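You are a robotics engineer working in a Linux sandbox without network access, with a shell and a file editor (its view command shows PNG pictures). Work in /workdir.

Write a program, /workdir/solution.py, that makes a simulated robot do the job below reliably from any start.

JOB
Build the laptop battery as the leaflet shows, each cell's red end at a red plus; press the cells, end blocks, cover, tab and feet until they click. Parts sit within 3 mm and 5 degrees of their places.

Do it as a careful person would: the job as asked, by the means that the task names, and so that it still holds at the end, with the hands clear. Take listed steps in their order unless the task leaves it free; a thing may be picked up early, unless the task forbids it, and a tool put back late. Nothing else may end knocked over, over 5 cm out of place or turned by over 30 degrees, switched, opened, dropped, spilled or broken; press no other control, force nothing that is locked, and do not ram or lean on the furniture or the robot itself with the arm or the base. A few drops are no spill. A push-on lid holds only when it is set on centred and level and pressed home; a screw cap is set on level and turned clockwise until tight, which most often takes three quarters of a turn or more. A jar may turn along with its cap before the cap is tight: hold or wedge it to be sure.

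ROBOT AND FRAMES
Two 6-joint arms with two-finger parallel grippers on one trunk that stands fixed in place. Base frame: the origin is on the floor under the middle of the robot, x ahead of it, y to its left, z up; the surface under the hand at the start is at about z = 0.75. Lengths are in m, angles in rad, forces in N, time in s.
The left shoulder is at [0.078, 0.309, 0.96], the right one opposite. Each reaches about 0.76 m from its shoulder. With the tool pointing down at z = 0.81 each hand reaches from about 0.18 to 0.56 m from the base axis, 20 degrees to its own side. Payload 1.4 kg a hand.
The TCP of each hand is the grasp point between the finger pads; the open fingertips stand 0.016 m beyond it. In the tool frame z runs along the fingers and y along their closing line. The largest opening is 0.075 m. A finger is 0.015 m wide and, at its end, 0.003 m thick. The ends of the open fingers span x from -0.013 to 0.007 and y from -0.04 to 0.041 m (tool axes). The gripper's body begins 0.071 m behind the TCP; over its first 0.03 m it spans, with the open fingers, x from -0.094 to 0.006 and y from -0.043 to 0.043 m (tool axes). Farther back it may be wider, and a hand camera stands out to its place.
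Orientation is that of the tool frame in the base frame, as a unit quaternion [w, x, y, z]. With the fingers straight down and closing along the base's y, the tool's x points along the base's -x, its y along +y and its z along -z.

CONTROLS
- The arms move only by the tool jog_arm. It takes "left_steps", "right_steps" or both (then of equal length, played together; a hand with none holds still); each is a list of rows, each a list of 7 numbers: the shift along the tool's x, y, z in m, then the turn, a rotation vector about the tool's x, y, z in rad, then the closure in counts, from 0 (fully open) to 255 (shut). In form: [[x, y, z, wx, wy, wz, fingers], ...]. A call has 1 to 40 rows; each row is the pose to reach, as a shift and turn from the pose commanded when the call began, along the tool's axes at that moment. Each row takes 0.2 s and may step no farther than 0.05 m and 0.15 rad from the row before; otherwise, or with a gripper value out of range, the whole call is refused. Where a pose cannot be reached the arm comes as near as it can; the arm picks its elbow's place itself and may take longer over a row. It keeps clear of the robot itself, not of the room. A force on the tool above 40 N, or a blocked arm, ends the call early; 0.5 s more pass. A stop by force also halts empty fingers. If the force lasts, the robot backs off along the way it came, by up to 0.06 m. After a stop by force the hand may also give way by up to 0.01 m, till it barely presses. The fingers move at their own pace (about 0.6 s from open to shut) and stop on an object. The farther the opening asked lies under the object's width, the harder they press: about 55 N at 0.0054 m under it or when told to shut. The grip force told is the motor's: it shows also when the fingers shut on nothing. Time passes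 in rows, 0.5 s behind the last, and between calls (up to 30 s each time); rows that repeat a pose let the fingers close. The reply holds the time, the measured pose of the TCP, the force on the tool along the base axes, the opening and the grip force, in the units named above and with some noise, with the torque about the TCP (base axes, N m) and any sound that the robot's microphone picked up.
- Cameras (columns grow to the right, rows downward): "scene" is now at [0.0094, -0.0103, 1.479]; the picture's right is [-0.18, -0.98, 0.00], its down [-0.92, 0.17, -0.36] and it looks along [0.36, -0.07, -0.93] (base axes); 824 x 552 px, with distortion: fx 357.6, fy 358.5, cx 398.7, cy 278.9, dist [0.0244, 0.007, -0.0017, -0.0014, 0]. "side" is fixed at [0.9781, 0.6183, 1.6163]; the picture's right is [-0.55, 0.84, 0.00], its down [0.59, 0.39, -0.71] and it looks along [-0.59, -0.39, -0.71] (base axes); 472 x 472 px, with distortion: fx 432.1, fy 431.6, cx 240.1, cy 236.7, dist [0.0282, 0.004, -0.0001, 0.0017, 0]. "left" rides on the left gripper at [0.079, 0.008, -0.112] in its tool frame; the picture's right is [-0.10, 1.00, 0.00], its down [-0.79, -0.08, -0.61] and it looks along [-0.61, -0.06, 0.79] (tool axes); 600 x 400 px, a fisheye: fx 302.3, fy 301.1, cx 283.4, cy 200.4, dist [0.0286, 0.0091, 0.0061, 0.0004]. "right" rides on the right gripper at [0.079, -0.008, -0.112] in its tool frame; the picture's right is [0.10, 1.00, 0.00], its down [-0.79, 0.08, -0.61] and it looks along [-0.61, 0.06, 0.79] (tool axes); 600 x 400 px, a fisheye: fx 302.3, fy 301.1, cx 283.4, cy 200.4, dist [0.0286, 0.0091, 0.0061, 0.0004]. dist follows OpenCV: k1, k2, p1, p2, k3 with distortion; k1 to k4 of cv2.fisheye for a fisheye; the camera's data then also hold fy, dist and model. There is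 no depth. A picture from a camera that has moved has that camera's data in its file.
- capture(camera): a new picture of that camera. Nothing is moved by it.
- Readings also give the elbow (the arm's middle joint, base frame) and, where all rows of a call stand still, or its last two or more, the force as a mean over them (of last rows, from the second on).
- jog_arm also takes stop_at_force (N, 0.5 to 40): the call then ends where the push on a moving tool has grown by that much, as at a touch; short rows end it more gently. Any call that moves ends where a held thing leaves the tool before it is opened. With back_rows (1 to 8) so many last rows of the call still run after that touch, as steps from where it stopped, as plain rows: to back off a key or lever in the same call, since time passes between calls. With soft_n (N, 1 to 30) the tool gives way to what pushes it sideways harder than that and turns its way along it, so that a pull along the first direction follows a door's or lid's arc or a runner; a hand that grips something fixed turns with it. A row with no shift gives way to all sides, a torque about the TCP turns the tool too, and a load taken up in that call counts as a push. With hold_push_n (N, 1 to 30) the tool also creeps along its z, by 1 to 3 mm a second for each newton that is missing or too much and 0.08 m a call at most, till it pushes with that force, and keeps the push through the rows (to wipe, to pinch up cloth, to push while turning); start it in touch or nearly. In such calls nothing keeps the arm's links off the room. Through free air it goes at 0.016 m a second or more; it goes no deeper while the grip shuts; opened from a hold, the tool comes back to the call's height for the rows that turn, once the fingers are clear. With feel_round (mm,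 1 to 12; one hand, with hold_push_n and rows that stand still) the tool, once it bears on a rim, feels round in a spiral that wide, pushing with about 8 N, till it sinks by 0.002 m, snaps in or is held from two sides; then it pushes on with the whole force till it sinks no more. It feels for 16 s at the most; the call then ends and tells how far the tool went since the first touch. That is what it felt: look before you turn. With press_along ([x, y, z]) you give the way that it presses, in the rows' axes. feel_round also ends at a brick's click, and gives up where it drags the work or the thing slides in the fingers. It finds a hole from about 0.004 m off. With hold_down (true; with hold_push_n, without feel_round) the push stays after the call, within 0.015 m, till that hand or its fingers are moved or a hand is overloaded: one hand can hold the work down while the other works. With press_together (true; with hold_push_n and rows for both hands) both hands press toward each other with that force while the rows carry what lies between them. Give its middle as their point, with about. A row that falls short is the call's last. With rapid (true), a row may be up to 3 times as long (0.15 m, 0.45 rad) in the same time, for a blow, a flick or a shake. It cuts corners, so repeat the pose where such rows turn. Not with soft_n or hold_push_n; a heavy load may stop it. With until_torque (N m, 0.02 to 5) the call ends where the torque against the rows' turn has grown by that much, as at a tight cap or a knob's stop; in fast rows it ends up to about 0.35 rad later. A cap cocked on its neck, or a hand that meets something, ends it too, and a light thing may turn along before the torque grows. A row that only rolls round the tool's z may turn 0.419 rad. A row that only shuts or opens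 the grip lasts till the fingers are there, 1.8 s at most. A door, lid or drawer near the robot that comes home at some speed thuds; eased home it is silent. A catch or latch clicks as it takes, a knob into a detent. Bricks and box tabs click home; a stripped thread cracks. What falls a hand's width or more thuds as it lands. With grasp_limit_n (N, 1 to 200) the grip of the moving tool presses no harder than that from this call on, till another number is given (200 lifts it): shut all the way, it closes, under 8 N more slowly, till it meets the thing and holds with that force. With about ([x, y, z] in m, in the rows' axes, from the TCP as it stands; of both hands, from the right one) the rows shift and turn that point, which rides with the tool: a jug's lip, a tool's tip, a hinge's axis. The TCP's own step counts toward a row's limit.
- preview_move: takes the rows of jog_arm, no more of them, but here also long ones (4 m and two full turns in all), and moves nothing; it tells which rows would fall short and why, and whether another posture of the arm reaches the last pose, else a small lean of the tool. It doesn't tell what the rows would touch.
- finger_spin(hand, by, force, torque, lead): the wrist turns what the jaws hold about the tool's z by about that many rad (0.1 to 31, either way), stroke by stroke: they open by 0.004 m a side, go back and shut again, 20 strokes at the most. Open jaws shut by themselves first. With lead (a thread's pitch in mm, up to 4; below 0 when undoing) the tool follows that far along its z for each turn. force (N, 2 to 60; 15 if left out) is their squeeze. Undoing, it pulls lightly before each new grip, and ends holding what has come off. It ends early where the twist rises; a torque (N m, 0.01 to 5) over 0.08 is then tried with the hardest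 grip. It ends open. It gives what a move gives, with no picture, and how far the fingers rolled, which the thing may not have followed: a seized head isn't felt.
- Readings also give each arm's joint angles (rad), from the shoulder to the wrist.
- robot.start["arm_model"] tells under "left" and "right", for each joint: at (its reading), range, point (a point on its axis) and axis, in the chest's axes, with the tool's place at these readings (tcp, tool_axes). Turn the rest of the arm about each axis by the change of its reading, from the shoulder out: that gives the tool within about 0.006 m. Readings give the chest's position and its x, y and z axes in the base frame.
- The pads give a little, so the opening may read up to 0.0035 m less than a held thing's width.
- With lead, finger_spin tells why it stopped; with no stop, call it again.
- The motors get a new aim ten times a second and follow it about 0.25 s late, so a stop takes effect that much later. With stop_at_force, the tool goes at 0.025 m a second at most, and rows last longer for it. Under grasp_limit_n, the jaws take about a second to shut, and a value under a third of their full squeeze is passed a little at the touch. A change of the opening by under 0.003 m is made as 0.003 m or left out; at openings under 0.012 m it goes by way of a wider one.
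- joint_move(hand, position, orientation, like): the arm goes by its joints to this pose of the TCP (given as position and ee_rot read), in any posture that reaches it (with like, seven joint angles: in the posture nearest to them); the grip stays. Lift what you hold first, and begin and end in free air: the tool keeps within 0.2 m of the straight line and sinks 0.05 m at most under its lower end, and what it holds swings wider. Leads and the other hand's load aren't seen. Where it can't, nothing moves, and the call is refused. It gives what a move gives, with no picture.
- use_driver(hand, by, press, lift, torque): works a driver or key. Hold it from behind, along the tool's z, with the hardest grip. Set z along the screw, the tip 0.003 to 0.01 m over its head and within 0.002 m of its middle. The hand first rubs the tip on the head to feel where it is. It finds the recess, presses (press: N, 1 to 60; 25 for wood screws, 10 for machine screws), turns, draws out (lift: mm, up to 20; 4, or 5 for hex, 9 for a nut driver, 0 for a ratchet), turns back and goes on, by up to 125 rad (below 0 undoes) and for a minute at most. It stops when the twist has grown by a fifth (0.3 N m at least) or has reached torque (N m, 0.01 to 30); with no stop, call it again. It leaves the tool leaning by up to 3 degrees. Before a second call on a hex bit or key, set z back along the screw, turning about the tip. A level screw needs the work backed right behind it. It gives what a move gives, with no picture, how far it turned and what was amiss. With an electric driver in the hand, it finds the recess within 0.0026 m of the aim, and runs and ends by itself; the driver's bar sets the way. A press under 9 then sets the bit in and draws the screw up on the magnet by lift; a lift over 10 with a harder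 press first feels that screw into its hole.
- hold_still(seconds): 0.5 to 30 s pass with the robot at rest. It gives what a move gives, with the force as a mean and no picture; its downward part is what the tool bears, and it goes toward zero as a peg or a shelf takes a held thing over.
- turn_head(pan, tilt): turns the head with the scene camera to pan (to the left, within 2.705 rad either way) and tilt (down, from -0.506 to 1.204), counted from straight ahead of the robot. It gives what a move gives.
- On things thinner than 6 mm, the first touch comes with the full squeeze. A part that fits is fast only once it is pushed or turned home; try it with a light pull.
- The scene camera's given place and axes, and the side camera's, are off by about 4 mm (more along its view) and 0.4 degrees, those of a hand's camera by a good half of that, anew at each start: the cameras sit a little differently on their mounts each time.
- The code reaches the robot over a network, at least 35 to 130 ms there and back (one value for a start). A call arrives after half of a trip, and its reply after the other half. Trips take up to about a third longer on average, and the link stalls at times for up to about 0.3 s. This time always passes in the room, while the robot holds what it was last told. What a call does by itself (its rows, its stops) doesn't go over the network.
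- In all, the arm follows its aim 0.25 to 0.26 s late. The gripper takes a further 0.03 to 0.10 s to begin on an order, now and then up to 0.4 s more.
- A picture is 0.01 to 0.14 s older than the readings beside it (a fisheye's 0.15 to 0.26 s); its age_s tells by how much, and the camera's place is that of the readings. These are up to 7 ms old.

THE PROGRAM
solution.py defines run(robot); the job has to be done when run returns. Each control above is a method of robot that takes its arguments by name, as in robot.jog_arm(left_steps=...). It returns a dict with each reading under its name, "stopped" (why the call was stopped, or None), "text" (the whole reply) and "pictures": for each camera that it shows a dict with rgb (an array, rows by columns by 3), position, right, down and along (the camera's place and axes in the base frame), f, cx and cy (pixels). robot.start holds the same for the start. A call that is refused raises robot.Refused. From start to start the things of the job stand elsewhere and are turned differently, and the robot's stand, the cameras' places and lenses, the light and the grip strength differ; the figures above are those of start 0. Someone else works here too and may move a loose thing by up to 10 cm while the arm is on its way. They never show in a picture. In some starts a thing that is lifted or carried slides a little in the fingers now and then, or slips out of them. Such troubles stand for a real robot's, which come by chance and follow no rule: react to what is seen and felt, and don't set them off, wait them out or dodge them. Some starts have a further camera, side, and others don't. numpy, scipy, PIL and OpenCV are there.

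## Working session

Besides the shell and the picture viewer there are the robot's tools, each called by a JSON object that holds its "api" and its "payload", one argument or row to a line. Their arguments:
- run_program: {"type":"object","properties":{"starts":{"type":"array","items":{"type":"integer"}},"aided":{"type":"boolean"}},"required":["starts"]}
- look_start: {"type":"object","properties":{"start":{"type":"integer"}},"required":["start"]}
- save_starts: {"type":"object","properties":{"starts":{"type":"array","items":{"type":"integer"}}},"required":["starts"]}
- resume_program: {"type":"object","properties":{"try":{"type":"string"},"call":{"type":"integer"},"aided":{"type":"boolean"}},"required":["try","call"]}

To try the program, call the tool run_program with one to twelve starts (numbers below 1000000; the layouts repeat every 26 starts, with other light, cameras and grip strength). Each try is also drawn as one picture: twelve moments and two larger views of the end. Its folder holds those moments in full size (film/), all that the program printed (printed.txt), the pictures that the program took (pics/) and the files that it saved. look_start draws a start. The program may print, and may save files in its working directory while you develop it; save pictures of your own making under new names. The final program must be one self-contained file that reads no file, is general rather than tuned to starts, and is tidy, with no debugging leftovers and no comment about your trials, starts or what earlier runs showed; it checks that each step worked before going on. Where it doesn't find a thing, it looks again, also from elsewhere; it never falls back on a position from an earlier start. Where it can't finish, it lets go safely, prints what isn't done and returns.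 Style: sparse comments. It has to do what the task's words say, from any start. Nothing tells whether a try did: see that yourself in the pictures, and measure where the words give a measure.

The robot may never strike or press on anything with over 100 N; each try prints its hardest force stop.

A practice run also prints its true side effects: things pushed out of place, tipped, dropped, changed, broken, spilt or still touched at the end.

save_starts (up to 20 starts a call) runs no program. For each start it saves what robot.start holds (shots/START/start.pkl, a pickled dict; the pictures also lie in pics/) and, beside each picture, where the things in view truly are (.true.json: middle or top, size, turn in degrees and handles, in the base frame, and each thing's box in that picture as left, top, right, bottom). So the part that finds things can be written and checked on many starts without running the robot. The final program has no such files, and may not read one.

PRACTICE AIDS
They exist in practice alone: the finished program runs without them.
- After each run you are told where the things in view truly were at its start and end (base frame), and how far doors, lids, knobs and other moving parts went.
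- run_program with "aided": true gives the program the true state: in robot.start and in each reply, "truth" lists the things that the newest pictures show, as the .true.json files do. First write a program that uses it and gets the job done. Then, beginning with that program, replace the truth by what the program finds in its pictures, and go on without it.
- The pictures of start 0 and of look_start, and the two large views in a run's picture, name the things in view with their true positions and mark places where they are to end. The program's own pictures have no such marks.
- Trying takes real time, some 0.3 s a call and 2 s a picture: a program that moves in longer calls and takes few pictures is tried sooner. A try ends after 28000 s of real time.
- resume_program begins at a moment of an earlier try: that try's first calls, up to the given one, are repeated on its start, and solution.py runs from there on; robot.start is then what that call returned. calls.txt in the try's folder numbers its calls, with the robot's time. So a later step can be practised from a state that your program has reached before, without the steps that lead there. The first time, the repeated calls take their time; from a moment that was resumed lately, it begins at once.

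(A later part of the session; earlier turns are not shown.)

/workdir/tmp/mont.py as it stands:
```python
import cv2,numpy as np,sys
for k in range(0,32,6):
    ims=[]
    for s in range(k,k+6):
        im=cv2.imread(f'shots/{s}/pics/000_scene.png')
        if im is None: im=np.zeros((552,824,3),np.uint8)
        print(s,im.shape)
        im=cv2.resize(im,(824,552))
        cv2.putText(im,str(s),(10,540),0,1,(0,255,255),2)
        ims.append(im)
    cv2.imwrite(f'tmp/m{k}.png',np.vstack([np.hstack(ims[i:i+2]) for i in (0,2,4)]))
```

```bash
cd /workdir && cat dev/x_base.py dev/logwrap.py dev/rd.py dev/truth.py dev/geo.py dev/mont.py dev/crop.py tmp/tab.py; cat tmp/exp1.py tmp/exp2.py tmp/exp_m.py
```

```text
np.set_printoptions(suppress=True,precision=2,linewidth=200)
NAMES={'green round cell':CELL,'blue contact block':BLOCK,'white charge gauge':GAUGE,'red protection board':BOARD,'yellow thermal cutout':CUTOUT,'black battery cover':COVER,'orange release tab':TAB,'grey battery foot':FOOT}
DOWN=turned(EZ,np.pi/2)@turned(EY,np.pi)
def fmt(T): return np.r_[T[:3,3],Rotation.from_matrix(T[:3,:3]).as_euler('xyz',degrees=True)]
def sd(s): return s/[1,1,1,DEG,DEG,DEG]
class X:
    def __init__(s,robot):
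        s.robot=robot; s.L=Arm(robot,'left'); s.R=Arm(robot,'right'); T=robot.start['truth']
        sh=[t for t in T if 'shell' in t['name']][0]
        s.M=pose(np.r_[np.array(sh['centre'][:2])*1000,760],EZ*sh['yaw']*DEG); s.yaw=sh['yaw']
        s.bench=Body(bench_solids(),np.eye(4),np.zeros((6,6))); s.shell=Body(shell_solids(),np.eye(4),spread(np.array([.5,.5,0]),np.array([0,0,.2])))
        s.parts=[]
        for t in T:
            if t['name'] in NAMES:
                b=Body(NAMES[t['name']].solids,inv(s.M)@pose(np.array(t['centre'])*1000,EZ*t['yaw']*DEG),spread(np.array([2,2,.5]),np.array([.5,.5,2]))); b.kind=NAMES[t['name']]; b.held=None
                if b.kind is COVER: b.T[2,3]=COVER_HEIGHT/2
                s.parts.append(b)
        for A in (s.L,s.R):
            A.calibration=Calibration(A.chain,s.M); A.park=A.chain.inverse(pose((200,-430*A.chain.sign,960))@turned(EY,np.pi)); A.swing(A.park)
    def truth(s,A,kind,near):
        out=[]
        for t in A.reply['truth']:
            if NAMES.get(t['name']) is kind:
                c=apply(inv(s.M),np.array(t['centre'])*1000); out.append((norm(c-near),c.round(1).tolist(),t['yaw']-s.yaw,t['tilt'],t['foot_top_z']))
        return min(out)[1:] if out else None
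    def others(s,b):
        return [x for o in [s.bench,s.shell]+s.parts if o is not b for x in o.solids]+clutter_solids()
    def look(s,A,part=None,tag=''):
        v=A.picture(); out=[]
        for p in s.parts:
            if p.held is not None: p.T=A.tool@p.held
        T0=A.tool
        s.shell.cov=s.shell.cov+spread(np.array([.3,.3,0]),np.array([0,0,.1]))
        for b in (s.bench,s.shell):
            f=A.register(v,b,s.others(b),spacing=4); out.append((round(f.score,2),f.count))
        if part is not None and part.held is None:
            part.cov=part.cov+spread(np.array([1,1,.1]),np.array([.2,.2,1.5]))
            f=A.register(v,part,s.others(part),spacing=2); out.append((round(f.score,2),f.count))
        elif part is not None:
            Rm=np.kron(np.eye(2),A.tool[:3,:3])
            f=align(v,part.model,A.tool@part.held,Rm@spread(np.array([.8,.4,.4]),np.array([.5,1.5,.5]))@Rm.T,s.others(part),2)
            part.T=f.T; part.held=inv(A.tool)@f.T; out.append((round(f.score,2),f.count))
        print(_LOG.n,'look',tag,' '.join(f'{a}/{b}' for a,b in out),'corr',sd(offset(A.tool,T0)),'part',part and fmt(inv(s.shell.T)@part.T),flush=True)
        return v
    def calibrate(s,A):
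        g=A.chain.sign
        for k,(x,y,z,yaw,lean) in enumerate(((190*g,-70,75,10*g,-10),(170*g,-40,55,60*g,0),(110*g,-30,55,-20*g,10))):
            A.go(pose((x,y,z),EZ*yaw*DEG)@DOWN@turned(EY,-lean*DEG))
            if k==0:
                A.mount,sc=A.fit_mount(A.picture()); print('mount',sc)
            s.look(A,tag='cal')
        print(A.calibration.x*1000,A.trim*1000)
    def heading(s,A,T):
        q=A.joints_for(T); d=np.sign(q-A.joints_for(raised(T,10))); d[1]=1; return d
    def pick(s,A,p,G,w):
        A.opening=min(w+16,75)
        A.go(raised(A.tool,max(0,60-A.tool[2,3])),rest=0)
        A.go(raised(p.T@G,35)); s.look(A,p,'over')
        A.go(raised(p.T@G,10),4); s.look(A,p,'near')
        A.go(p.T@G,2); print('grasp err',sd(offset(A.tool,p.T@G)))
        A.grip(0,grasp_limit_n=25); A.send([A.command]*2); s.look(A,p,'closed')
        p.held=inv(A.tool)@p.T; print('width',A.width,'held',sd(offset(p.held,inv(G))))
        A.go(raised(A.tool,45),20)
    def hover(s,A,p,S,tol=.4,n=4):
        A.go(raised(s.shell.T@S,20)@inv(p.held)); s.look(A,p,'above')
        for k in range(n):
            T=s.shell.T@S@inv(p.held); A.settle(T,s.heading(A,T)); s.look(A,p,'settle')
            e=sd(offset(p.T,s.shell.T@S)); print('   err',e)
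            if np.abs(e[:2]).max()<tol: break
    def push(s,A,forces):
        q0=A.q.copy(); J=A.chain.jacobian(q0); tip=lever(np.zeros(3),A.chain.forward(q0)[:3,2]*FINGER_TIP)@J; A.heard.clear(); T0=A.tool
        for F in forces:
            tau=-tip[2]/1000*F; c=q0+tau/STIFFNESS+A.lead(q0,np.array([0,1.,0,0,0,0]))
            A.send(list(np.linspace(A.command,c,4)[1:])); print('   push',F,A.force,sd(offset(A.tool,T0)),'tipz',round(apply(A.tool,(0,0,FINGER_TIP))[2],1),A.heard)
            if A.heard: break
        A.send(list(np.linspace(A.command,A.q,3)[1:]))
    def press(s,A,p,top,forces=(4,8,12,16,20,25,30)):
        R=A.tool[:3,:3]; T=pose(top,R)@pose((0,0,-FINGER_TIP))
        A.go(raised(T,20),10,rest=0); A.grip(0); s.look(A,p,'released'); print('   truth',s.truth(A,p.kind,p.T[:3,3]))
        A.go(raised(T,2),3); s.push(A,forces); A.opening=40; A.go(raised(T,25),10); p.cov=p.cov+spread(1.5,3); s.look(A,p,'pressed'); A.grip(40); print('   truth',s.truth(A,p.kind,p.T[:3,3]))
    def put(s,A,p,S,rim,w,drop=1):
        s.hover(A,p,raised(S,rim+drop))
        A.heard.clear(); A.grip(w+8); p.held=None; print('   released',A.heard); p.T=raised(S,1.5); p.cov=spread(2,5)
    def ok(s,A,T):
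        q=A.calibration.rough_joints(T); return np.all((q>JOINT_LOW+[0,.1,.3,.12,.1,.1])&(q<JOINT_HIGH-.1))
    def grasp(s,A,p,S,tipz,yaws,flips=(0,180),leans=(0,-10,10,20,30,35),dx=0):
        for lean in leans:
            for yaw in yaws:
                for f in flips:
                    G=pose((dx,0,tipz))@turned(EZ,yaw*DEG)@DOWN@turned(EY,-lean*DEG)@pose((0,0,-FINGER_TIP)); S2=S@turned(EZ,f*DEG)
                    if all(s.ok(A,raised(T@G,h)) for T in (p.T,S2) for h in (0,45)): print('grasp',p.kind.name,lean,yaw,f); return G,S2


# ======== development only ========
import pickle as _pk, time as _tm
class _Log:
    def __init__(s, robot):
        s._r = robot; s.start = robot.start; s.Refused = robot.Refused; s.n = 0; s.old = []
        if globals().get('_REPLAY'):
            import sys; sys.path += ['/workdir/dev']
            from rd import readlog
            s.old = readlog(_REPLAY[0])[:_REPLAY[1] + 1]; s.start = s.old[0][2]
        s.f = open('log.pkl', 'wb'); s._put('start', {}, s.start)
    def _put(s, name, kw, r):
        if isinstance(r, dict):
            r = dict(r); r['pictures'] = {c: dict(p, rgb=cv2.imencode('.png', p['rgb'])[1]) for c, p in (r.get('pictures') or {}).items()}
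        _pk.dump((name, kw, r), s.f); s.f.flush()
    def __getattr__(s, name):
        def call(**kw):
            s.n += 1
            if s.n < len(s.old):
                assert s.old[s.n][0] == name, ('replay differs', s.n, name)
                r = s.old[s.n][2]; s._put(name, kw, r)
                if s.n == len(s.old) - 1: print('==== live from here')
                if isinstance(r, str): raise s.Refused(r)
                return r
            try: r = getattr(s._r, name)(**kw)
            except s.Refused as e:
                s._put(name, kw, 'REFUSED ' + str(e)); raise
            s._put(name, kw, r); return r
        return call
_run = run
def run(robot):
    global _LOG
    _LOG = _Log(robot); t = _tm.time(); c = _tm.process_time()
    try: _run(_LOG)
    finally: print('calls', _LOG.n, 'real s', round(_tm.time() - t), 'cpu s', round(_tm.process_time() - c))
import pickle,cv2,glob
def rundir(n):
    return sorted(glob.glob(f'/workdir/runs/{int(n):03d}_*'))[0]
def readlog(n):
    out=[]
    with open(rundir(n)+'/log.pkl','rb') as f:
        while True:
            try: e=pickle.load(f)
            except Exception: break
            if isinstance(e[2],dict):
                for p in e[2]['pictures'].values(): p['rgb']=cv2.imdecode(p['rgb'],1)
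            out.append(e)
    return out
import sys; sys.path+=['/workdir/tmp']
import numpy as np, json
from tab import load
from scipy.spatial.transform import Rotation
NAMES={'green round cell':'cell','blue contact block':'block','white charge gauge':'gauge','red protection board':'board','yellow thermal cutout':'cutout','black battery cover':'cover','orange release tab':'tab','grey battery foot':'foot','grey battery shell':'shell'}
def workframe(T):
    M=np.eye(4)
    for t in T:
        if t['name'] in('grey battery shell','battery mat board') and 'yaw' in t:
            M[:3,:3]=Rotation.from_euler('z',t['yaw'],degrees=True).as_matrix(); M[:3,3]=np.r_[np.array(t['centre'][:2])*1000,760]
            if 'mat' in t['name']: M[:3,3]+=M[:3,1]*40
            return M
def inwork(T,M):
    out=[]
    for t in T:
        if t['name'] in NAMES and 'centre' in t:
            c=np.linalg.inv(M)@np.r_[np.array(t['centre'])*1000,1]
            out.append((NAMES[t['name']],c[:3],(t.get('yaw',0)-np.degrees(np.arctan2(M[1,0],M[0,0]))+180)%360-180,t.get('tilt',0)))
    return out
if __name__=='__main__':
  for s in range(26):
    T=load(s); M=workframe(T)
    if M is None: print(s,'?'); continue
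    print(s,M[:2,3].round(),round(np.degrees(np.arctan2(M[1,0],M[0,0]))),' '.join(f"{n}({c[0]:.0f},{c[1]:.0f},{c[2]:.0f},y{y:.0f}{',T%d'%t if t>3 and n!='cell' else ''})" for n,c,y,t in inwork(T,M) if n!='shell' and not(n=='cell' and t==2 and abs((y+90)%180-90)<2) and not(n=='cover' and abs(c[0])+abs(c[1]+98)+abs(y)<4)))
import sys,pickle; sys.path+=['/workdir/dev']
from rd import *
for f in ('10_math','20_kin','30_solid','50_vision'): exec(open(f'/workdir/src/{f}.py').read())
np.set_printoptions(suppress=True,precision=2,linewidth=200)
MAT,WOOD,GREY,CREAM,RED=map(np.array,((85,125,160),(150,130,85),(58,58,63),(200,195,180),(170,45,40)))
def calpics():
    out=[]
    M=pose((433.2,61.8,760),EZ*-88.9*DEG)
    for i,e in enumerate(pickle.load(open('/workdir/runs/005_start2/log.pkl','rb'))):
        if i: 
            w,x,y,z=e['quat']; out.append(dict(id=f'5_{i}',side=e['side'],pic=e['pic'],q=Chain(e['side']).joints(e['q']),w=e['w']*1000,tool=inv(M)@pose(np.array(e['p'])*1000,Rotation.from_quat([x,y,z,w]).as_matrix())))
    for i,(n,kw,r) in enumerate(readlog(6)):
        if n!='capture': last=r; continue
        s=kw['camera']
        if s in('left','right'):
            w,x,y,z=last[s+'_ee_rot']; out.append(dict(id=f'6_{i}',side=s,pic=r['pictures'][s],q=Chain(s).joints(last[s+'_joint angles']),w=last[s+'_grip_width']*1000,tool=inv(M)@pose(np.array(last[s+'_position'])*1000,Rotation.from_quat([x,y,z,w]).as_matrix())))
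    for e in out: e['T0']=inv(M)@told_pose(e['pic'])
    return out
def crude(w):
    h=w/2
    return [Solid([(x,s*(h+y),z) for x,y,z in [(6,-2,17),(6,5,17),(-8,-2,17),(-8,5,17),(8,-2,-65),(8,32,-65),(-70,-2,-65),(-70,34,-65)]],None) for s in (1,-1)]+[box((-94,8),both(50),(-100,-66))]
def draw(view,solids,others=(),k=2,col=(0,255,255),im=None):
    if im is None: im=cv2.resize((255*(view.rgb[:,:,::-1]/255)**.75).astype(np.uint8),None,fx=k,fy=k,interpolation=cv2.INTER_CUBIC)
    o=Outline(view,list(solids),list(others),np.zeros(3),np.zeros((6,6)),1.5)
    for p in o.pixels:
        x,y=np.round((p+.5)*k-.5).astype(int); im[y,x]=col
    return im
def ortho(v,x,y,z,k=6,grid=10,gam=0.6):
    X,Y=np.meshgrid(np.arange(x[0],x[1],1/k),np.arange(y[1],y[0],-1/k))
    im=cv2.remap(v.rgb,v.project(np.stack([X,Y,X*0+z],-1)).astype(np.float32),None,cv2.INTER_CUBIC)
    im=(255*np.clip(im[:,:,::-1]/200,0,1)**gam).astype(np.uint8).copy()
    for u in range(int(np.ceil(x[0]/grid))*grid,x[1],grid):
        c=int((u-x[0])*k); cv2.putText(im,str(u),(c-10,10),0,.35,(0,0,255))
        for w in range(int(np.ceil(y[0]/grid))*grid,y[1],grid):
            r=int((y[1]-w)*k); cv2.circle(im,(c,r),1,(0,255,255),-1); cv2.putText(im,str(w),(0,r+4),0,.35,(0,0,255))
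    return im
import cv2,numpy as np,sys,glob,os
# usage: mont.py out cols scale rot180 files...
out,cols,scale,rot=sys.argv[1],int(sys.argv[2]),float(sys.argv[3]),int(sys.argv[4])
ims=[]
for f in sys.argv[5:]:
    im=cv2.imread(f)
    if rot: im=im[::-1,::-1].copy()
    im=cv2.resize(im,None,fx=scale,fy=scale,interpolation=cv2.INTER_CUBIC if scale>1 else cv2.INTER_AREA)
    if ims and im.shape!=ims[0].shape: im=cv2.resize(im,ims[0].shape[1::-1])
    cv2.putText(im,os.path.basename(f)[:-4],(4,14),0,0.5,(0,255,255),1)
    ims.append(im)
while len(ims)%cols: ims.append(ims[0]*0)
cv2.imwrite(out,np.vstack([np.hstack(ims[i:i+cols]) for i in range(0,len(ims),cols)]))
import cv2,numpy as np,sys
# usage: crop.py out cols scale w h file:x:y ...   (coordinates in the picture turned by 180 deg for hand cameras)
out,cols,scale,w,h=sys.argv[1],int(sys.argv[2]),float(sys.argv[3]),int(sys.argv[4]),int(sys.argv[5])
ims=[]
for a in sys.argv[6:]:
    f,x,y=a.split(':'); x=int(x);y=int(y)
    im=cv2.imread(f)
    if 'left' in f or 'right' in f: im=im[::-1,::-1]
    im=cv2.copyMakeBorder(im,h,h,w,w,0)[y-h//2+h:y+h//2+h,x-w//2+w:x+w//2+w]
    im=(255*(im/255.)**0.65).astype(np.uint8)
    im=cv2.resize(im,None,fx=scale,fy=scale,interpolation=cv2.INTER_LANCZOS4)
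    cv2.putText(im,f.split('/')[-1][:-4],(4,14),0,0.5,(0,255,255),1)
    ims.append(im)
while len(ims)%cols: ims.append(ims[0]*0)
cv2.imwrite(out,np.vstack([np.hstack(ims[i:i+cols]) for i in range(0,len(ims),cols)]))
import json,numpy as np,collections
def load(s):
    seen={}
    for c in ['scene','side','left','right']:
        try: t=json.load(open(f'/workdir/shots/{s}/pics/000_{c}.true.json'))
        except Exception as e: continue
        for th in t['things']:
            seen[(th['name'],tuple(th.get('centre',th.get('top',[]))))]=th
    return [th for k,th in sorted(seen.items())]
if __name__=='__main__':
  odd=set()
  for s in range(32):
    T=load(s)
    sh=[t for t in T if 'shell' in t['name']]
    for t in T:
        if 'size' not in t or set(t)-{'name','centre','size','yaw','tilt','foot_top_z','box'}: 
            if t['name'] not in odd: print('ODD',t); odd.add(t['name'])
    out=[]
    for t in T:
        if 'size' not in t: continue
        n=t['name'].split()[-1][:5]
        if 'mat' in t['name']: continue
        if n=='cell' and t['tilt']==2: continue
        out.append(f"{n}({t['centre'][0]:.2f},{t['centre'][1]:.2f},{t['centre'][2]*1000-750:.0f},y{t['yaw']:.0f},t{t['tilt']})")
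    print(s,len(T),' '.join(out))
def run(robot):
    x=X(robot); R=x.R; L=x.L
    x.calibrate(R)
    by=lambda k:[p for p in x.parts if p.kind is k]
    p=by(GAUGE)[0]; G,S=x.grasp(R,p,pose((-115.45,0,10.5)),1.5,(90,-90))
    x.pick(R,p,G,30); x.put(R,p,S,11,30); x.press(R,p,(-115.45,0,18))
    p=by(TAB)[0]; c=by(COVER)[0]; G,S=x.grasp(R,p,c.T@pose((0,13.1,COVER_HEIGHT/2+5)),-1,(0,180),(0,))
    x.pick(R,p,G,26); R.go(pose((0,-85,60))@DOWN); x.look(R,c,'cover'); S=inv(x.shell.T)@c.T@pose((0,13.1,COVER_HEIGHT/2+5)); x.put(R,p,S,2,26,2); x.press(R,p,apply(S,(0,0,5)))
    R.go(raised(R.tool,50)); R.follow([(R.park,40)])
    x.calibrate(L)
    cells=[p for p in by(CELL) if p.T[0,0]>0]
    for p,(u,v),d in zip(cells,(BAYS[0],BAYS[4],BAYS[3]),(0,1.2,2.2)):
        G,S=x.grasp(L,p,pose((u+d,v,12)),-3.5,(-90,),(0,))
        x.pick(L,p,G,18); x.put(L,p,S,10,18); x.press(L,p,(u,v,21))
_REPLAY=(11,34)
def run(robot):
    x=X(robot); R=x.R; L=x.L
    x.calibrate(R)
    by=lambda k:[p for p in x.parts if p.kind is k]
    p=by(GAUGE)[0]; G,S=x.grasp(R,p,pose((-115.45,0,10.5)),1.5,(90,-90))
    x.pick(R,p,G,30); x.put(R,p,S,11,30)
    def push(A,forces):
        q0=A.q.copy(); J=A.chain.jacobian(q0); tip=lever(np.zeros(3),A.chain.forward(q0)[:3,2]*FINGER_TIP)@J; A.heard.clear(); T0=A.tool
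        for F in (4,12,20,24,27,30,33):
            tau=-tip[2]/1000*F; c=q0+tau/STIFFNESS+A.lead(q0,np.array([0,1.,0,0,0,0]))
            A.send(list(np.linspace(A.command,c,4)[1:])+[c]*2); print('   push',F,A.force,sd(offset(A.tool,T0)),'tipz',round(apply(A.tool,(0,0,FINGER_TIP))[2],1),A.heard,x.truth(A,p.kind,p.T[:3,3])); robot.capture(camera='right')
            if A.heard: break
        A.send(list(np.linspace(A.command,A.q,3)[1:]))
    x.push=push
    x.press(R,p,(-115.45,0,18))
def run(robot):
    np.set_printoptions(suppress=True,precision=1,linewidth=200)
    L=Arm0(robot,'left');R=Arm0(robot,'right')
    L.jm(pose((200,430,1000))@DOWN)
    band=np.array([7,27,12,10,11,12])*1e-3; h=np.array([1,1,1,-1,1,1.])
    q0=np.array([.6,.93,.95,.95,-.26,-.8])
    R.jm(R.ch.forward(q0)); R.jm(R.ch.forward(q0)); R.read(robot.hold_still(seconds=1))
    def show(n):
        R.read(robot.hold_still(seconds=1)); print(n,((R.cmd-q0)*1000).round(),((R.q-q0)*1000).round(),R.last['right_ft_force'],R.last['right_torque'])
    def to(q,n=1): R.rows([R.ch.forward(q)]*n)
    show('jm'); q0=R.q.copy()
    for k in range(5): to(q0); show('zero')
    for j in (1,2,3):
        for d in (2,4,6,6,6,0,0,-6,-6,0): to(q0+np.eye(6)[j]*d/1000); show(j)
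    for k in range(4):
        R.rows([R.ch.forward(q0+np.eye(6)[5]*d) for d in (.1,0)]); show('j6')
    for k in range(4):
        R.jm(R.ch.forward(q0+np.eye(6)[5]*.1*(k%2))); show('jm')
```

View /workdir/start0/pics/000_scene.png

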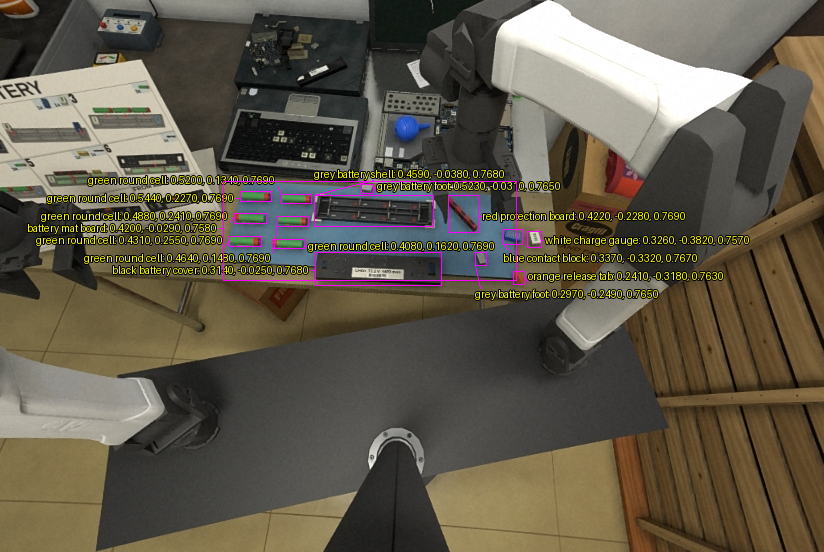

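```bash
cd /workdir && python3 dev/truth.py | cut -c1-420; ls runs runs/006*/ runs/006*/pics | head -120
```

```text
0 [459. -39.] -104 cover(22,-144,8,y1) block(314,-47,7,y-103) foot(243,-106,5,y16) foot(-23,60,5,y83) tab(324,-144,3,y127,T38) board(193,10,9,y-49) gauge(365,-46,-3,y9) cutout(287,84,-6,y-168,T90)
1 [479.   4.] -88 block(311,-57,7,y102) cell(-181,-130,9,y174) cell(-183,42,11,y-122) foot(-64,-164,-5,y-115) foot(187,-47,5,y-90) tab(367,-21,-5,y-100) board(292,33,9,y80) gauge(33,-164,-3,y-100) cutout(237,-135,9,y-165)
2 [433.  62.] -89 block(241,75,4,y-129,T24) cell(-184,-61,9,y6) foot(178,-130,5,y84) foot(271,-61,5,y-50) tab(-8,-167,-3,y-155,T90) board(349,22,6,y157,T7) gauge(345,-94,0,y152,T90) cutout(253,-9,9,y-124)
3 [479.  35.] -82 cover(12,-126,8,y-172) block(372,-144,-3,y-100) cell(-194,42,9,y-159) foot(184,-138,5,y-5) foot(78,71,2,y-179,T35) tab(181,-98,5,y5) board(234,-36,9,y-4) gauge(348,-65,-3,y-102) cutout(259,-155,-1,y20)
4 ?
5 [447. -54.] -90 block(328,-146,5,y-107,T25) foot(147,-158,-5,y-92) foot(359,55,-5,y156) tab(208,-111,5,y-1) board(235,31,9,y2) gauge(340,-42,-3,y10) cutout(-16,-163,-6,y134,T90)
6 [571.  -8.] -85 block(224,-122,7,y80) cell(-170,-127,10,y109) cell(-342,66,6,y-116) foot(275,-137,5,y2) foot(233,-3,5,y-12) tab(346,-150,-5,y166) board(254,57,9,y21) gauge(332,-108,3,y-85,T24) cutout(176,-74,9,y-40)
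7 [420. -73.] -95 block(342,-98,-3,y117) cell(-266,52,9,y176) foot(286,-129,5,y-170) foot(78,81,-5,y107) tab(212,-127,5,y29) board(351,30,-1,y105) gauge(133,-157,-3,y82) cutout(25,76,5,y-62,T27)
8 [521.  39.] -94 block(308,-137,7,y-96) cell(-273,-136,9,y-161) cell(-284,74,-1,y178) foot(231,-154,2,y164,T26) foot(226,-27,5,y-157) tab(17,-175,-5,y-174) board(256,53,9,y-20) gauge(378,-8,-3,y131) cutout(351,-128,-1,y-115)
9 [546. -84.] -90 block(234,-50,7,y78) cell(-236,37,9,y94) foot(93,71,2,y-9,T32) foot(275,78,-5,y93) tab(279,-153,2,y-135,T33) board(137,-169,-1,y6) gauge(381,-47,-3,y2) cutout(335,-70,-6,y-102,T90)
10 [472.   5.] -87 block(352,-26,-3,y-21) cell(-294,47,10,y-43) foot(167,9,5,y15) foot(149,83,-5,y-170) tab(-12,-168,-5,y-168) board(352,-133,-1,y57) gauge(256,2,7,y-138) cutout(50,-167,-1,y-158)
11 ?
12 ?
13 [ 523. -215.] -104 cover(82,-120,8,y167) block(376,-9,-3,y-134) cell(-279,-75,9,y13) cell(-358,50,-1,y-111) foot(372,-130,-5,y87) foot(47,60,5,y107) tab(287,-105,5,y-86) board(336,-0,-1,y91) gauge(302,45,7,y98) cutout(291,-166,-1,y73)
14 [458.   0.] -91 block(344,-75,0,y21,T90) cell(-256,-139,9,y151) cell(-278,-67,11,y135) foot(179,-59,5,y-43) foot(201,-9,5,y-115) tab(380,-153,-5,y19) board(255,-157,-1,y175) gauge(134,80,0,y89,T90) cutout(94,-158,-1,y32)
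15 [527. 111.] -77 block(285,-99,7,y6) foot(102,-169,-5,y-6) foot(312,-144,5,y-180) tab(237,-137,5,y-1) board(253,0,9,y177) gauge(359,-55,-3,y-114) cutout(69,75,-6,y4,T90)
16 [414. -56.] -102 block(124,62,7,y-115) cell(-265,-138,9,y87) cell(-274,-75,9,y16) cell(-194,-15,9,y-163) cell(-197,51,9,y-152) foot(353,-85,-5,y-5) foot(180,85,-2,y-128,T90) tab(370,-147,-5,y25) board(207,-36,9,y157) gauge(205,-97,7,y-9) cutout(210,77,5,y-127,T26)
17 [474.  14.] -87 block(227,-117,7,y115) cell(-279,45,9,y-165) foot(361,-72,-5,y-4) foot(360,-22,-5,y140) tab(350,-140,-5,y63) board(261,-2,9,y102) gauge(175,78,2,y100,T31) cutout(55,55,9,y-55)
18 ?
19 ?
20 [462.   4.] -83 block(277,68,6,y-145,T28) cell(-292,-131,9,y35) cell(-272,-73,9,y-176) cell(-315,38,9,y64) foot(54,-166,-5,y156) foot(76,61,5,y62) tab(200,-127,5,y43) board(369,9,-1,y-68) gauge(185,-83,7,y-74) cutout(302,-170,-1,y-46)
21 [ 551. -127.] -93 block(345,-158,-3,y154) cell(-308,-135,9,y174) cell(-194,37,9,y-158) cell(-309,43,9,y50) foot(205,-138,5,y-91) foot(355,-18,-5,y-64) tab(243,-146,3,y115,T42) board(264,39,9,y132) gauge(49,-160,2,y4,T21) cutout(157,-154,5,y-89,T27)
22 [ 542. -113.] -99 block(371,1,-3,y16) cell(-261,-65,9,y-12) foot(372,-148,-5,y-67) foot(371,-77,-5,y170) tab(176,-155,1,y-46,T26) board(-21,71,0,y-1,T35) gauge(316,76,3,y-175,T25) cutout(237,-125,9,y82)
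23 ?
24 [459. -42.] -89 block(272,-49,7,y164) cell(-268,53,9,y-16) foot(-8,77,1,y-3,T26) foot(366,133,-5,y-144) tab(218,-124,5,y-126) board(172,51,9,y-1) gauge(128,-157,3,y50,T21) cutout(364,-102,-1,y-52)
25 [416. -68.] -102 block(183,-34,7,y72) foot(311,-129,5,y89) foot(-15,-168,-5,y136) tab(59,-161,-3,y-20,T90) board(100,83,-1,y-178) gauge(206,60,7,y-35) cutout(167,-144,9,y12)
runs:
003_start11
004_start4
005_start2
006_start28
007_start2
007_start5
008_start5
009_start5
010_start5
011_start5
012_start5
013_start7
014_start7
015_start7

runs/006_start28/:
calls.txt
film
film.png
log.pkl
pics
printed.txt
solution.py

runs/006_start28/pics:
000_left.json
000_left.png
000_right.json
000_right.png
000_scene.json
000_scene.png
000_side.json
000_side.png
004_scene.json
004_scene.png
041_right.json
041_right.png
043_right.json
043_right.png
046_right.json
046_right.png
048_right.json
048_right.png
052_right.json
052_right.png
054_right.json
054_right.png
057_right.json
057_right.png
062_right.json
062_right.png
065_right.json
065_right.png
067_right.json
067_right.png
073_right.json
073_right.png
075_right.json
075_right.png
078_right.json
078_right.png
083_right.json
083_right.png
086_right.json
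086_right.png
088_right.json
088_right.png
093_right.json
093_right.png
096_right.json
096_right.png
101_right.json
101_right.png
103_right.json
103_right.png
106_right.json
106_right.png
111_right.json
111_right.png
113_right.json
113_right.png
115_right.json
115_right.png
119_right.json
119_right.png
122_right.json
122_right.png
124_right.json
124_right.png
126_right.json
126_right.png
128_right.json
128_right.png
131_right.json
131_right.png
133_right.json
133_right.png
135_right.json
135_right.png
139_left.json
139_left.png
141_left.json
141_left.png
143_left.json
143_left.png
146_left.json
146_left.png
148_left.json
148_left.png
150_left.json
150_left.png
152_left.json
152_left.png
155_left.json
155_left.png
157_left.json
157_left.png
159_left.json
159_left.png
```

```bash
cd /workdir && ls runs/011_start5/pics | grep png | tr '\n' ' '; ls runs/012_start5/pics | grep png | tr '\n' ' '; python3 dev/mont.py tmp/a.png 3 1 1 $(ls runs/011_start5/pics/*right.png | sed -n 2,10p); cat runs/011_start5/printed.txt | head -70 | cut -c1-200
```

```text
000_left.png 000_right.png 000_scene.png 000_side.png 005_right.png 006_right.png 008_right.png 011_right.png 014_right.png 017_right.png 022_right.png 026_right.png 028_right.png 031_right.png 033_right.png 036_right.png 041_right.png 054_right.png 059_right.png 062_right.png 067_right.png 071_right.png 073_right.png 076_right.png 078_right.png 081_right.png 083_right.png 088_right.png 097_right.png 104_left.png 105_left.png 107_left.png 110_left.png 113_left.png 116_left.png 120_left.png 124_left.png 126_left.png 128_left.png 131_left.png 135_left.png 046_right.png 048_right.png 050_right.png 052_right.png 055_right.png 057_right.png 061_right.png mount 0.32954382932828435
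5 look cal 0.56/493 0.66/382 corr [ 0.54  2.36  3.34  1.11  0.55 -0.5 ] part None
7 look cal 0.63/312 0.63/239 corr [ 1.13 -0.91 -0.61 -0.19 -0.24  0.24] part None
9 look cal 0.68/140 0.78/1082 corr [-0.1  -0.58 -0.22 -0.   -0.27  0.05] part None
[[  977.95 -1393.02   536.09     4.64    -3.24    -0.94]
 [   -2.6     -4.83    -1.16    -6.33    -7.03     1.25]
 [    0.       0.76     0.53     9.71     2.92     0.  ]
 [    2.01     0.       0.       1.39     0.01     2.68]
 [  112.08    48.42  -101.95    -1.06    -2.09    -0.19]
 [    0.62     0.04     0.12     0.31     0.48    -0.14]
 [   83.77    20.25   -15.32     0.15    -0.12    -0.01]] [[ 0.    0.    0.    0.    0.    0.  ]
 [-1.65 -1.64 -3.76  0.   -1.98 -1.3 ]
 [ 0.   -0.21 -1.49  2.48  0.   -1.05]]
grasp gauge 20 -90 180
12 look over 0.54/291 0.0/0 0.71/103 corr [-3.48  1.08 -0.7   0.03  0.57  0.05] part [340.13 -40.83  -3.07  -0.02   0.1   10.35]
14 look near 0.52/274 0.0/0 0.67/114 corr [-0.23  0.09  0.56  0.04  0.07  0.03] part [340.04 -40.85  -3.08  -0.03   0.02  10.41]
grasp err [ 0.15 -0.03 -0.44 -0.32  0.33  0.07]
18 look closed 0.45/214 0.0/0 0.2/73 corr [ 0.39 -0.41 -0.36 -0.    0.12 -0.07] part [340.04 -40.85  -3.08  -0.03   0.02  10.41]
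width 29.3 held [ 0.47  1.65 -1.78 -0.34 -0.22  0.09]
21 look above 0.46/231 0.61/471 0.38/95 corr [ 0.71  1.45 -0.77  0.29 -0.07  0.16] part [-112.69    0.82   41.58   -0.28    0.75 -179.91]
23 look settle 0.45/197 0.66/567 0.42/81 corr [-0.36 -0.38  0.06  0.02 -0.    0.02] part [-114.46    1.67   21.      0.13    0.45  179.74]
   err [ 0.99  1.67 -1.5  -0.13 -0.45 -0.26]
25 look settle 0.45/204 0.64/561 0.41/79 corr [ 0.19  0.3   0.02  0.03  0.   -0.02] part [-113.42    0.51   21.05    0.09    0.36  179.74]
   err [ 2.03  0.51 -1.45 -0.09 -0.36 -0.26]
27 look settle 0.45/205 0.63/562 0.34/81 corr [-0.18 -0.09  0.09  0.    0.02  0.03] part [-115.76   -1.71   19.04    0.01    1.14 -179.87]
   err [-0.31 -1.71 -3.46 -0.01 -1.14  0.13]
29 look settle 0.44/210 0.65/550 0.45/98 corr [ 0.02  0.04 -0.18  0.01 -0.    0.03] part [-115.26    1.09   22.9    -0.31    0.06 -179.99]
   err [ 0.19  1.09  0.4   0.31 -0.06  0.01]
   released []
33 look released 0.45/253 0.6/434 0.77/101 corr [ 0.08 -0.73 -1.4  -0.09 -0.11  0.  ] part [-115.01    0.08   13.94   -0.08    0.43 -179.05]
   truth ([-116.0, 0.0, 14.0], 181.0, 0, [0.766, 0.781])
   push 4 [-1.9 -2.6  6.3] [ 0.62  0.31 -1.15 -0.06 -0.03 -0.08] tipz 21.6 []
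   push 8 [-5.7 -5.4  9.7] [ 1.56  0.38 -2.22 -0.12 -0.19 -0.09] tipz 20.6 []
   push 12 [-2.8 -3.5 13.2] [ 2.34 -0.49 -3.53 -0.3  -0.63 -0.08] tipz 19.2 []
   push 16 [-4.3 -3.7 17.5] [ 3.24 -0.88 -4.63 -0.39 -0.85 -0.12] tipz 18.1 []
   push 20 [-1.9 -1.5 22.1] [ 3.01 -2.13 -5.36 -0.56 -1.07 -0.02] tipz 17.3 []
   push 25 [ 3.2  1.3 26.4] [ 4.82 -3.77 -7.8  -0.96 -1.48 -0.03] tipz 14.9 []
   push 30 [ 3.   2.8 30.2] [  7.18  -4.88 -13.45  -1.5   -1.93  -0.04] tipz 9.2 []
44 look pressed 0.45/253 0.59/391 0.88/98 corr [-0.1   0.15 -0.06  0.08 -0.01  0.06] part [-114.99    0.2    13.91    0.2     0.59 -178.38]
   truth ([-116.0, 0.0, 14.0], 181.0, 0, [0.766, 0.781])
grasp tab 0 0 0
48 look over 0.71/511 0.69/409 0.73/100 corr [ 0.13 -0.35 -0.16 -0.1  -0.03  0.05] part [ 208.5  -109.97    4.66    0.     -0.02   -1.4 ]
50 look near 0.74/542 0.7/322 0.68/91 corr [ 0.23  0.31  0.44  0.1   0.01 -0.  ] part [ 208.36 -109.68    4.27   -0.14   -0.05   -1.34]
grasp err [ 0.85 -0.07 -0.44 -0.13 -0.13 -0.36]
54 look closed 0.73/550 0.72/356 0.53/44 corr [ 0.39 -0.12 -0.24 -0.   -0.08 -0.08] part [ 208.44 -110.03    4.23   -0.21   -0.03   -1.82]
width 25.4 held [ 0.18  1.28 -1.66 -0.28 -0.02  0.06]
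57 look cover 0.48/602 0.71/444 0.73/1166 corr [-0.16  0.36  0.47  0.25 -0.06 -0.03] part [  0.24 -97.97   6.76  -0.03   0.08   0.08]
59 look above 0.46/552 0.74/418 0.39/72 corr [-0.15 -0.66  0.32  0.   -0.    0.14] part [ -1.75 -86.9   42.6    0.11   0.1    0.4 ]
61 look settle 0.46/577 0.74/348 0.44/72 corr [ 0.44 -0.03 -0.    0.03 -0.12 -0.04] part [  0.23 -84.15  21.93   0.56  -0.04   0.18]
   err [-0.    0.71 -0.4   0.58 -0.12  0.1 ]
63 look settle 0.46/577 0.75/353 0.43/72 corr [ 0.02  0.03  0.12  0.04 -0.01 -0.04] part [  0.65 -83.88  22.27   0.34   0.27  -0.08]
   err [ 0.42  0.99 -0.06  0.36  0.18 -0.16]
65 look settle 0.48/585 0.73/325 0.44/71 corr [-0.1   0.29  0.03  0.06  0.01 -0.06] part [ -0.21 -85.16  21.92   0.16   0.04   0.08]
   err [-0.45 -0.3  -0.41  0.19 -0.05  0.  ]
67 look settle 0.46/549 0.74/343 0.42/72 corr [ 0.06 -0.12 -0.07  0.   -0.02  0.01] part [ -0.01 -83.9   23.24   0.47   0.17  -0.02]
   err [-0.24  0.97  0.91  0.5   0.08 -0.1 ]
   released []
71 look released 0.45/571 0.72/545 0.54/92 corr [-0.49 -0.29 -0.53 -0.01 -0.01  0.07] part [  0.77 -84.14  18.79  -0.04   0.45  -0.05]
   truth ([-0.0, -85.0, 20.0], 0.0, 0, [0.775, 0.785])
   push 4 [-4.9 -2.2  5.5] [ 0.03 -0.59 -0.79 -0.08 -0.04  0.03] tipz 24.7 []
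   push 8 [-1.1 -0.3 10.4] [ 0.15 -0.5  -1.28  0.01 -0.1   0.05] tipz 24.2 []
   push 12 [-3.6 -1.9 13.5] [ 0.18 -0.8  -2.07 -0.08 -0.15  0.07] tipz 23.4 []
   push 16 [-2.1 -1.7 16.7] [-0.34 -0.78 -3.51 -0.04 -0.16  0.03] tipz 22.0 ['heard: snap']
79 look pressed 0.44/523 0.7/447 0.51/79 corr [-0.51 -0.19 -0.08 -0.02  0.09  0.06] part [  0.44 -84.51  17.45  -0.55  -0.36  -0.52]
   truth ([-0.0, -85.0, 18.0], 0.0, 0, [0.773, 0.783])
mount 0.2953998414249065
85 look cal 0.48/418 0.61/463 corr [2.   3.27 2.37 1.39 2.99 8.44] part None
87 look cal 0.49/369 0.71/182 corr [-3.58 -2.88 -0.7  -0.84  0.02 -0.07] part None
89 look cal 0.56/217 0.8/918 corr [-0.58 -1.8   0.03  0.03 -0.32  0.03] part None
[[  88.56 1652.83 1146.53    2.29    5.07   -1.24]
```

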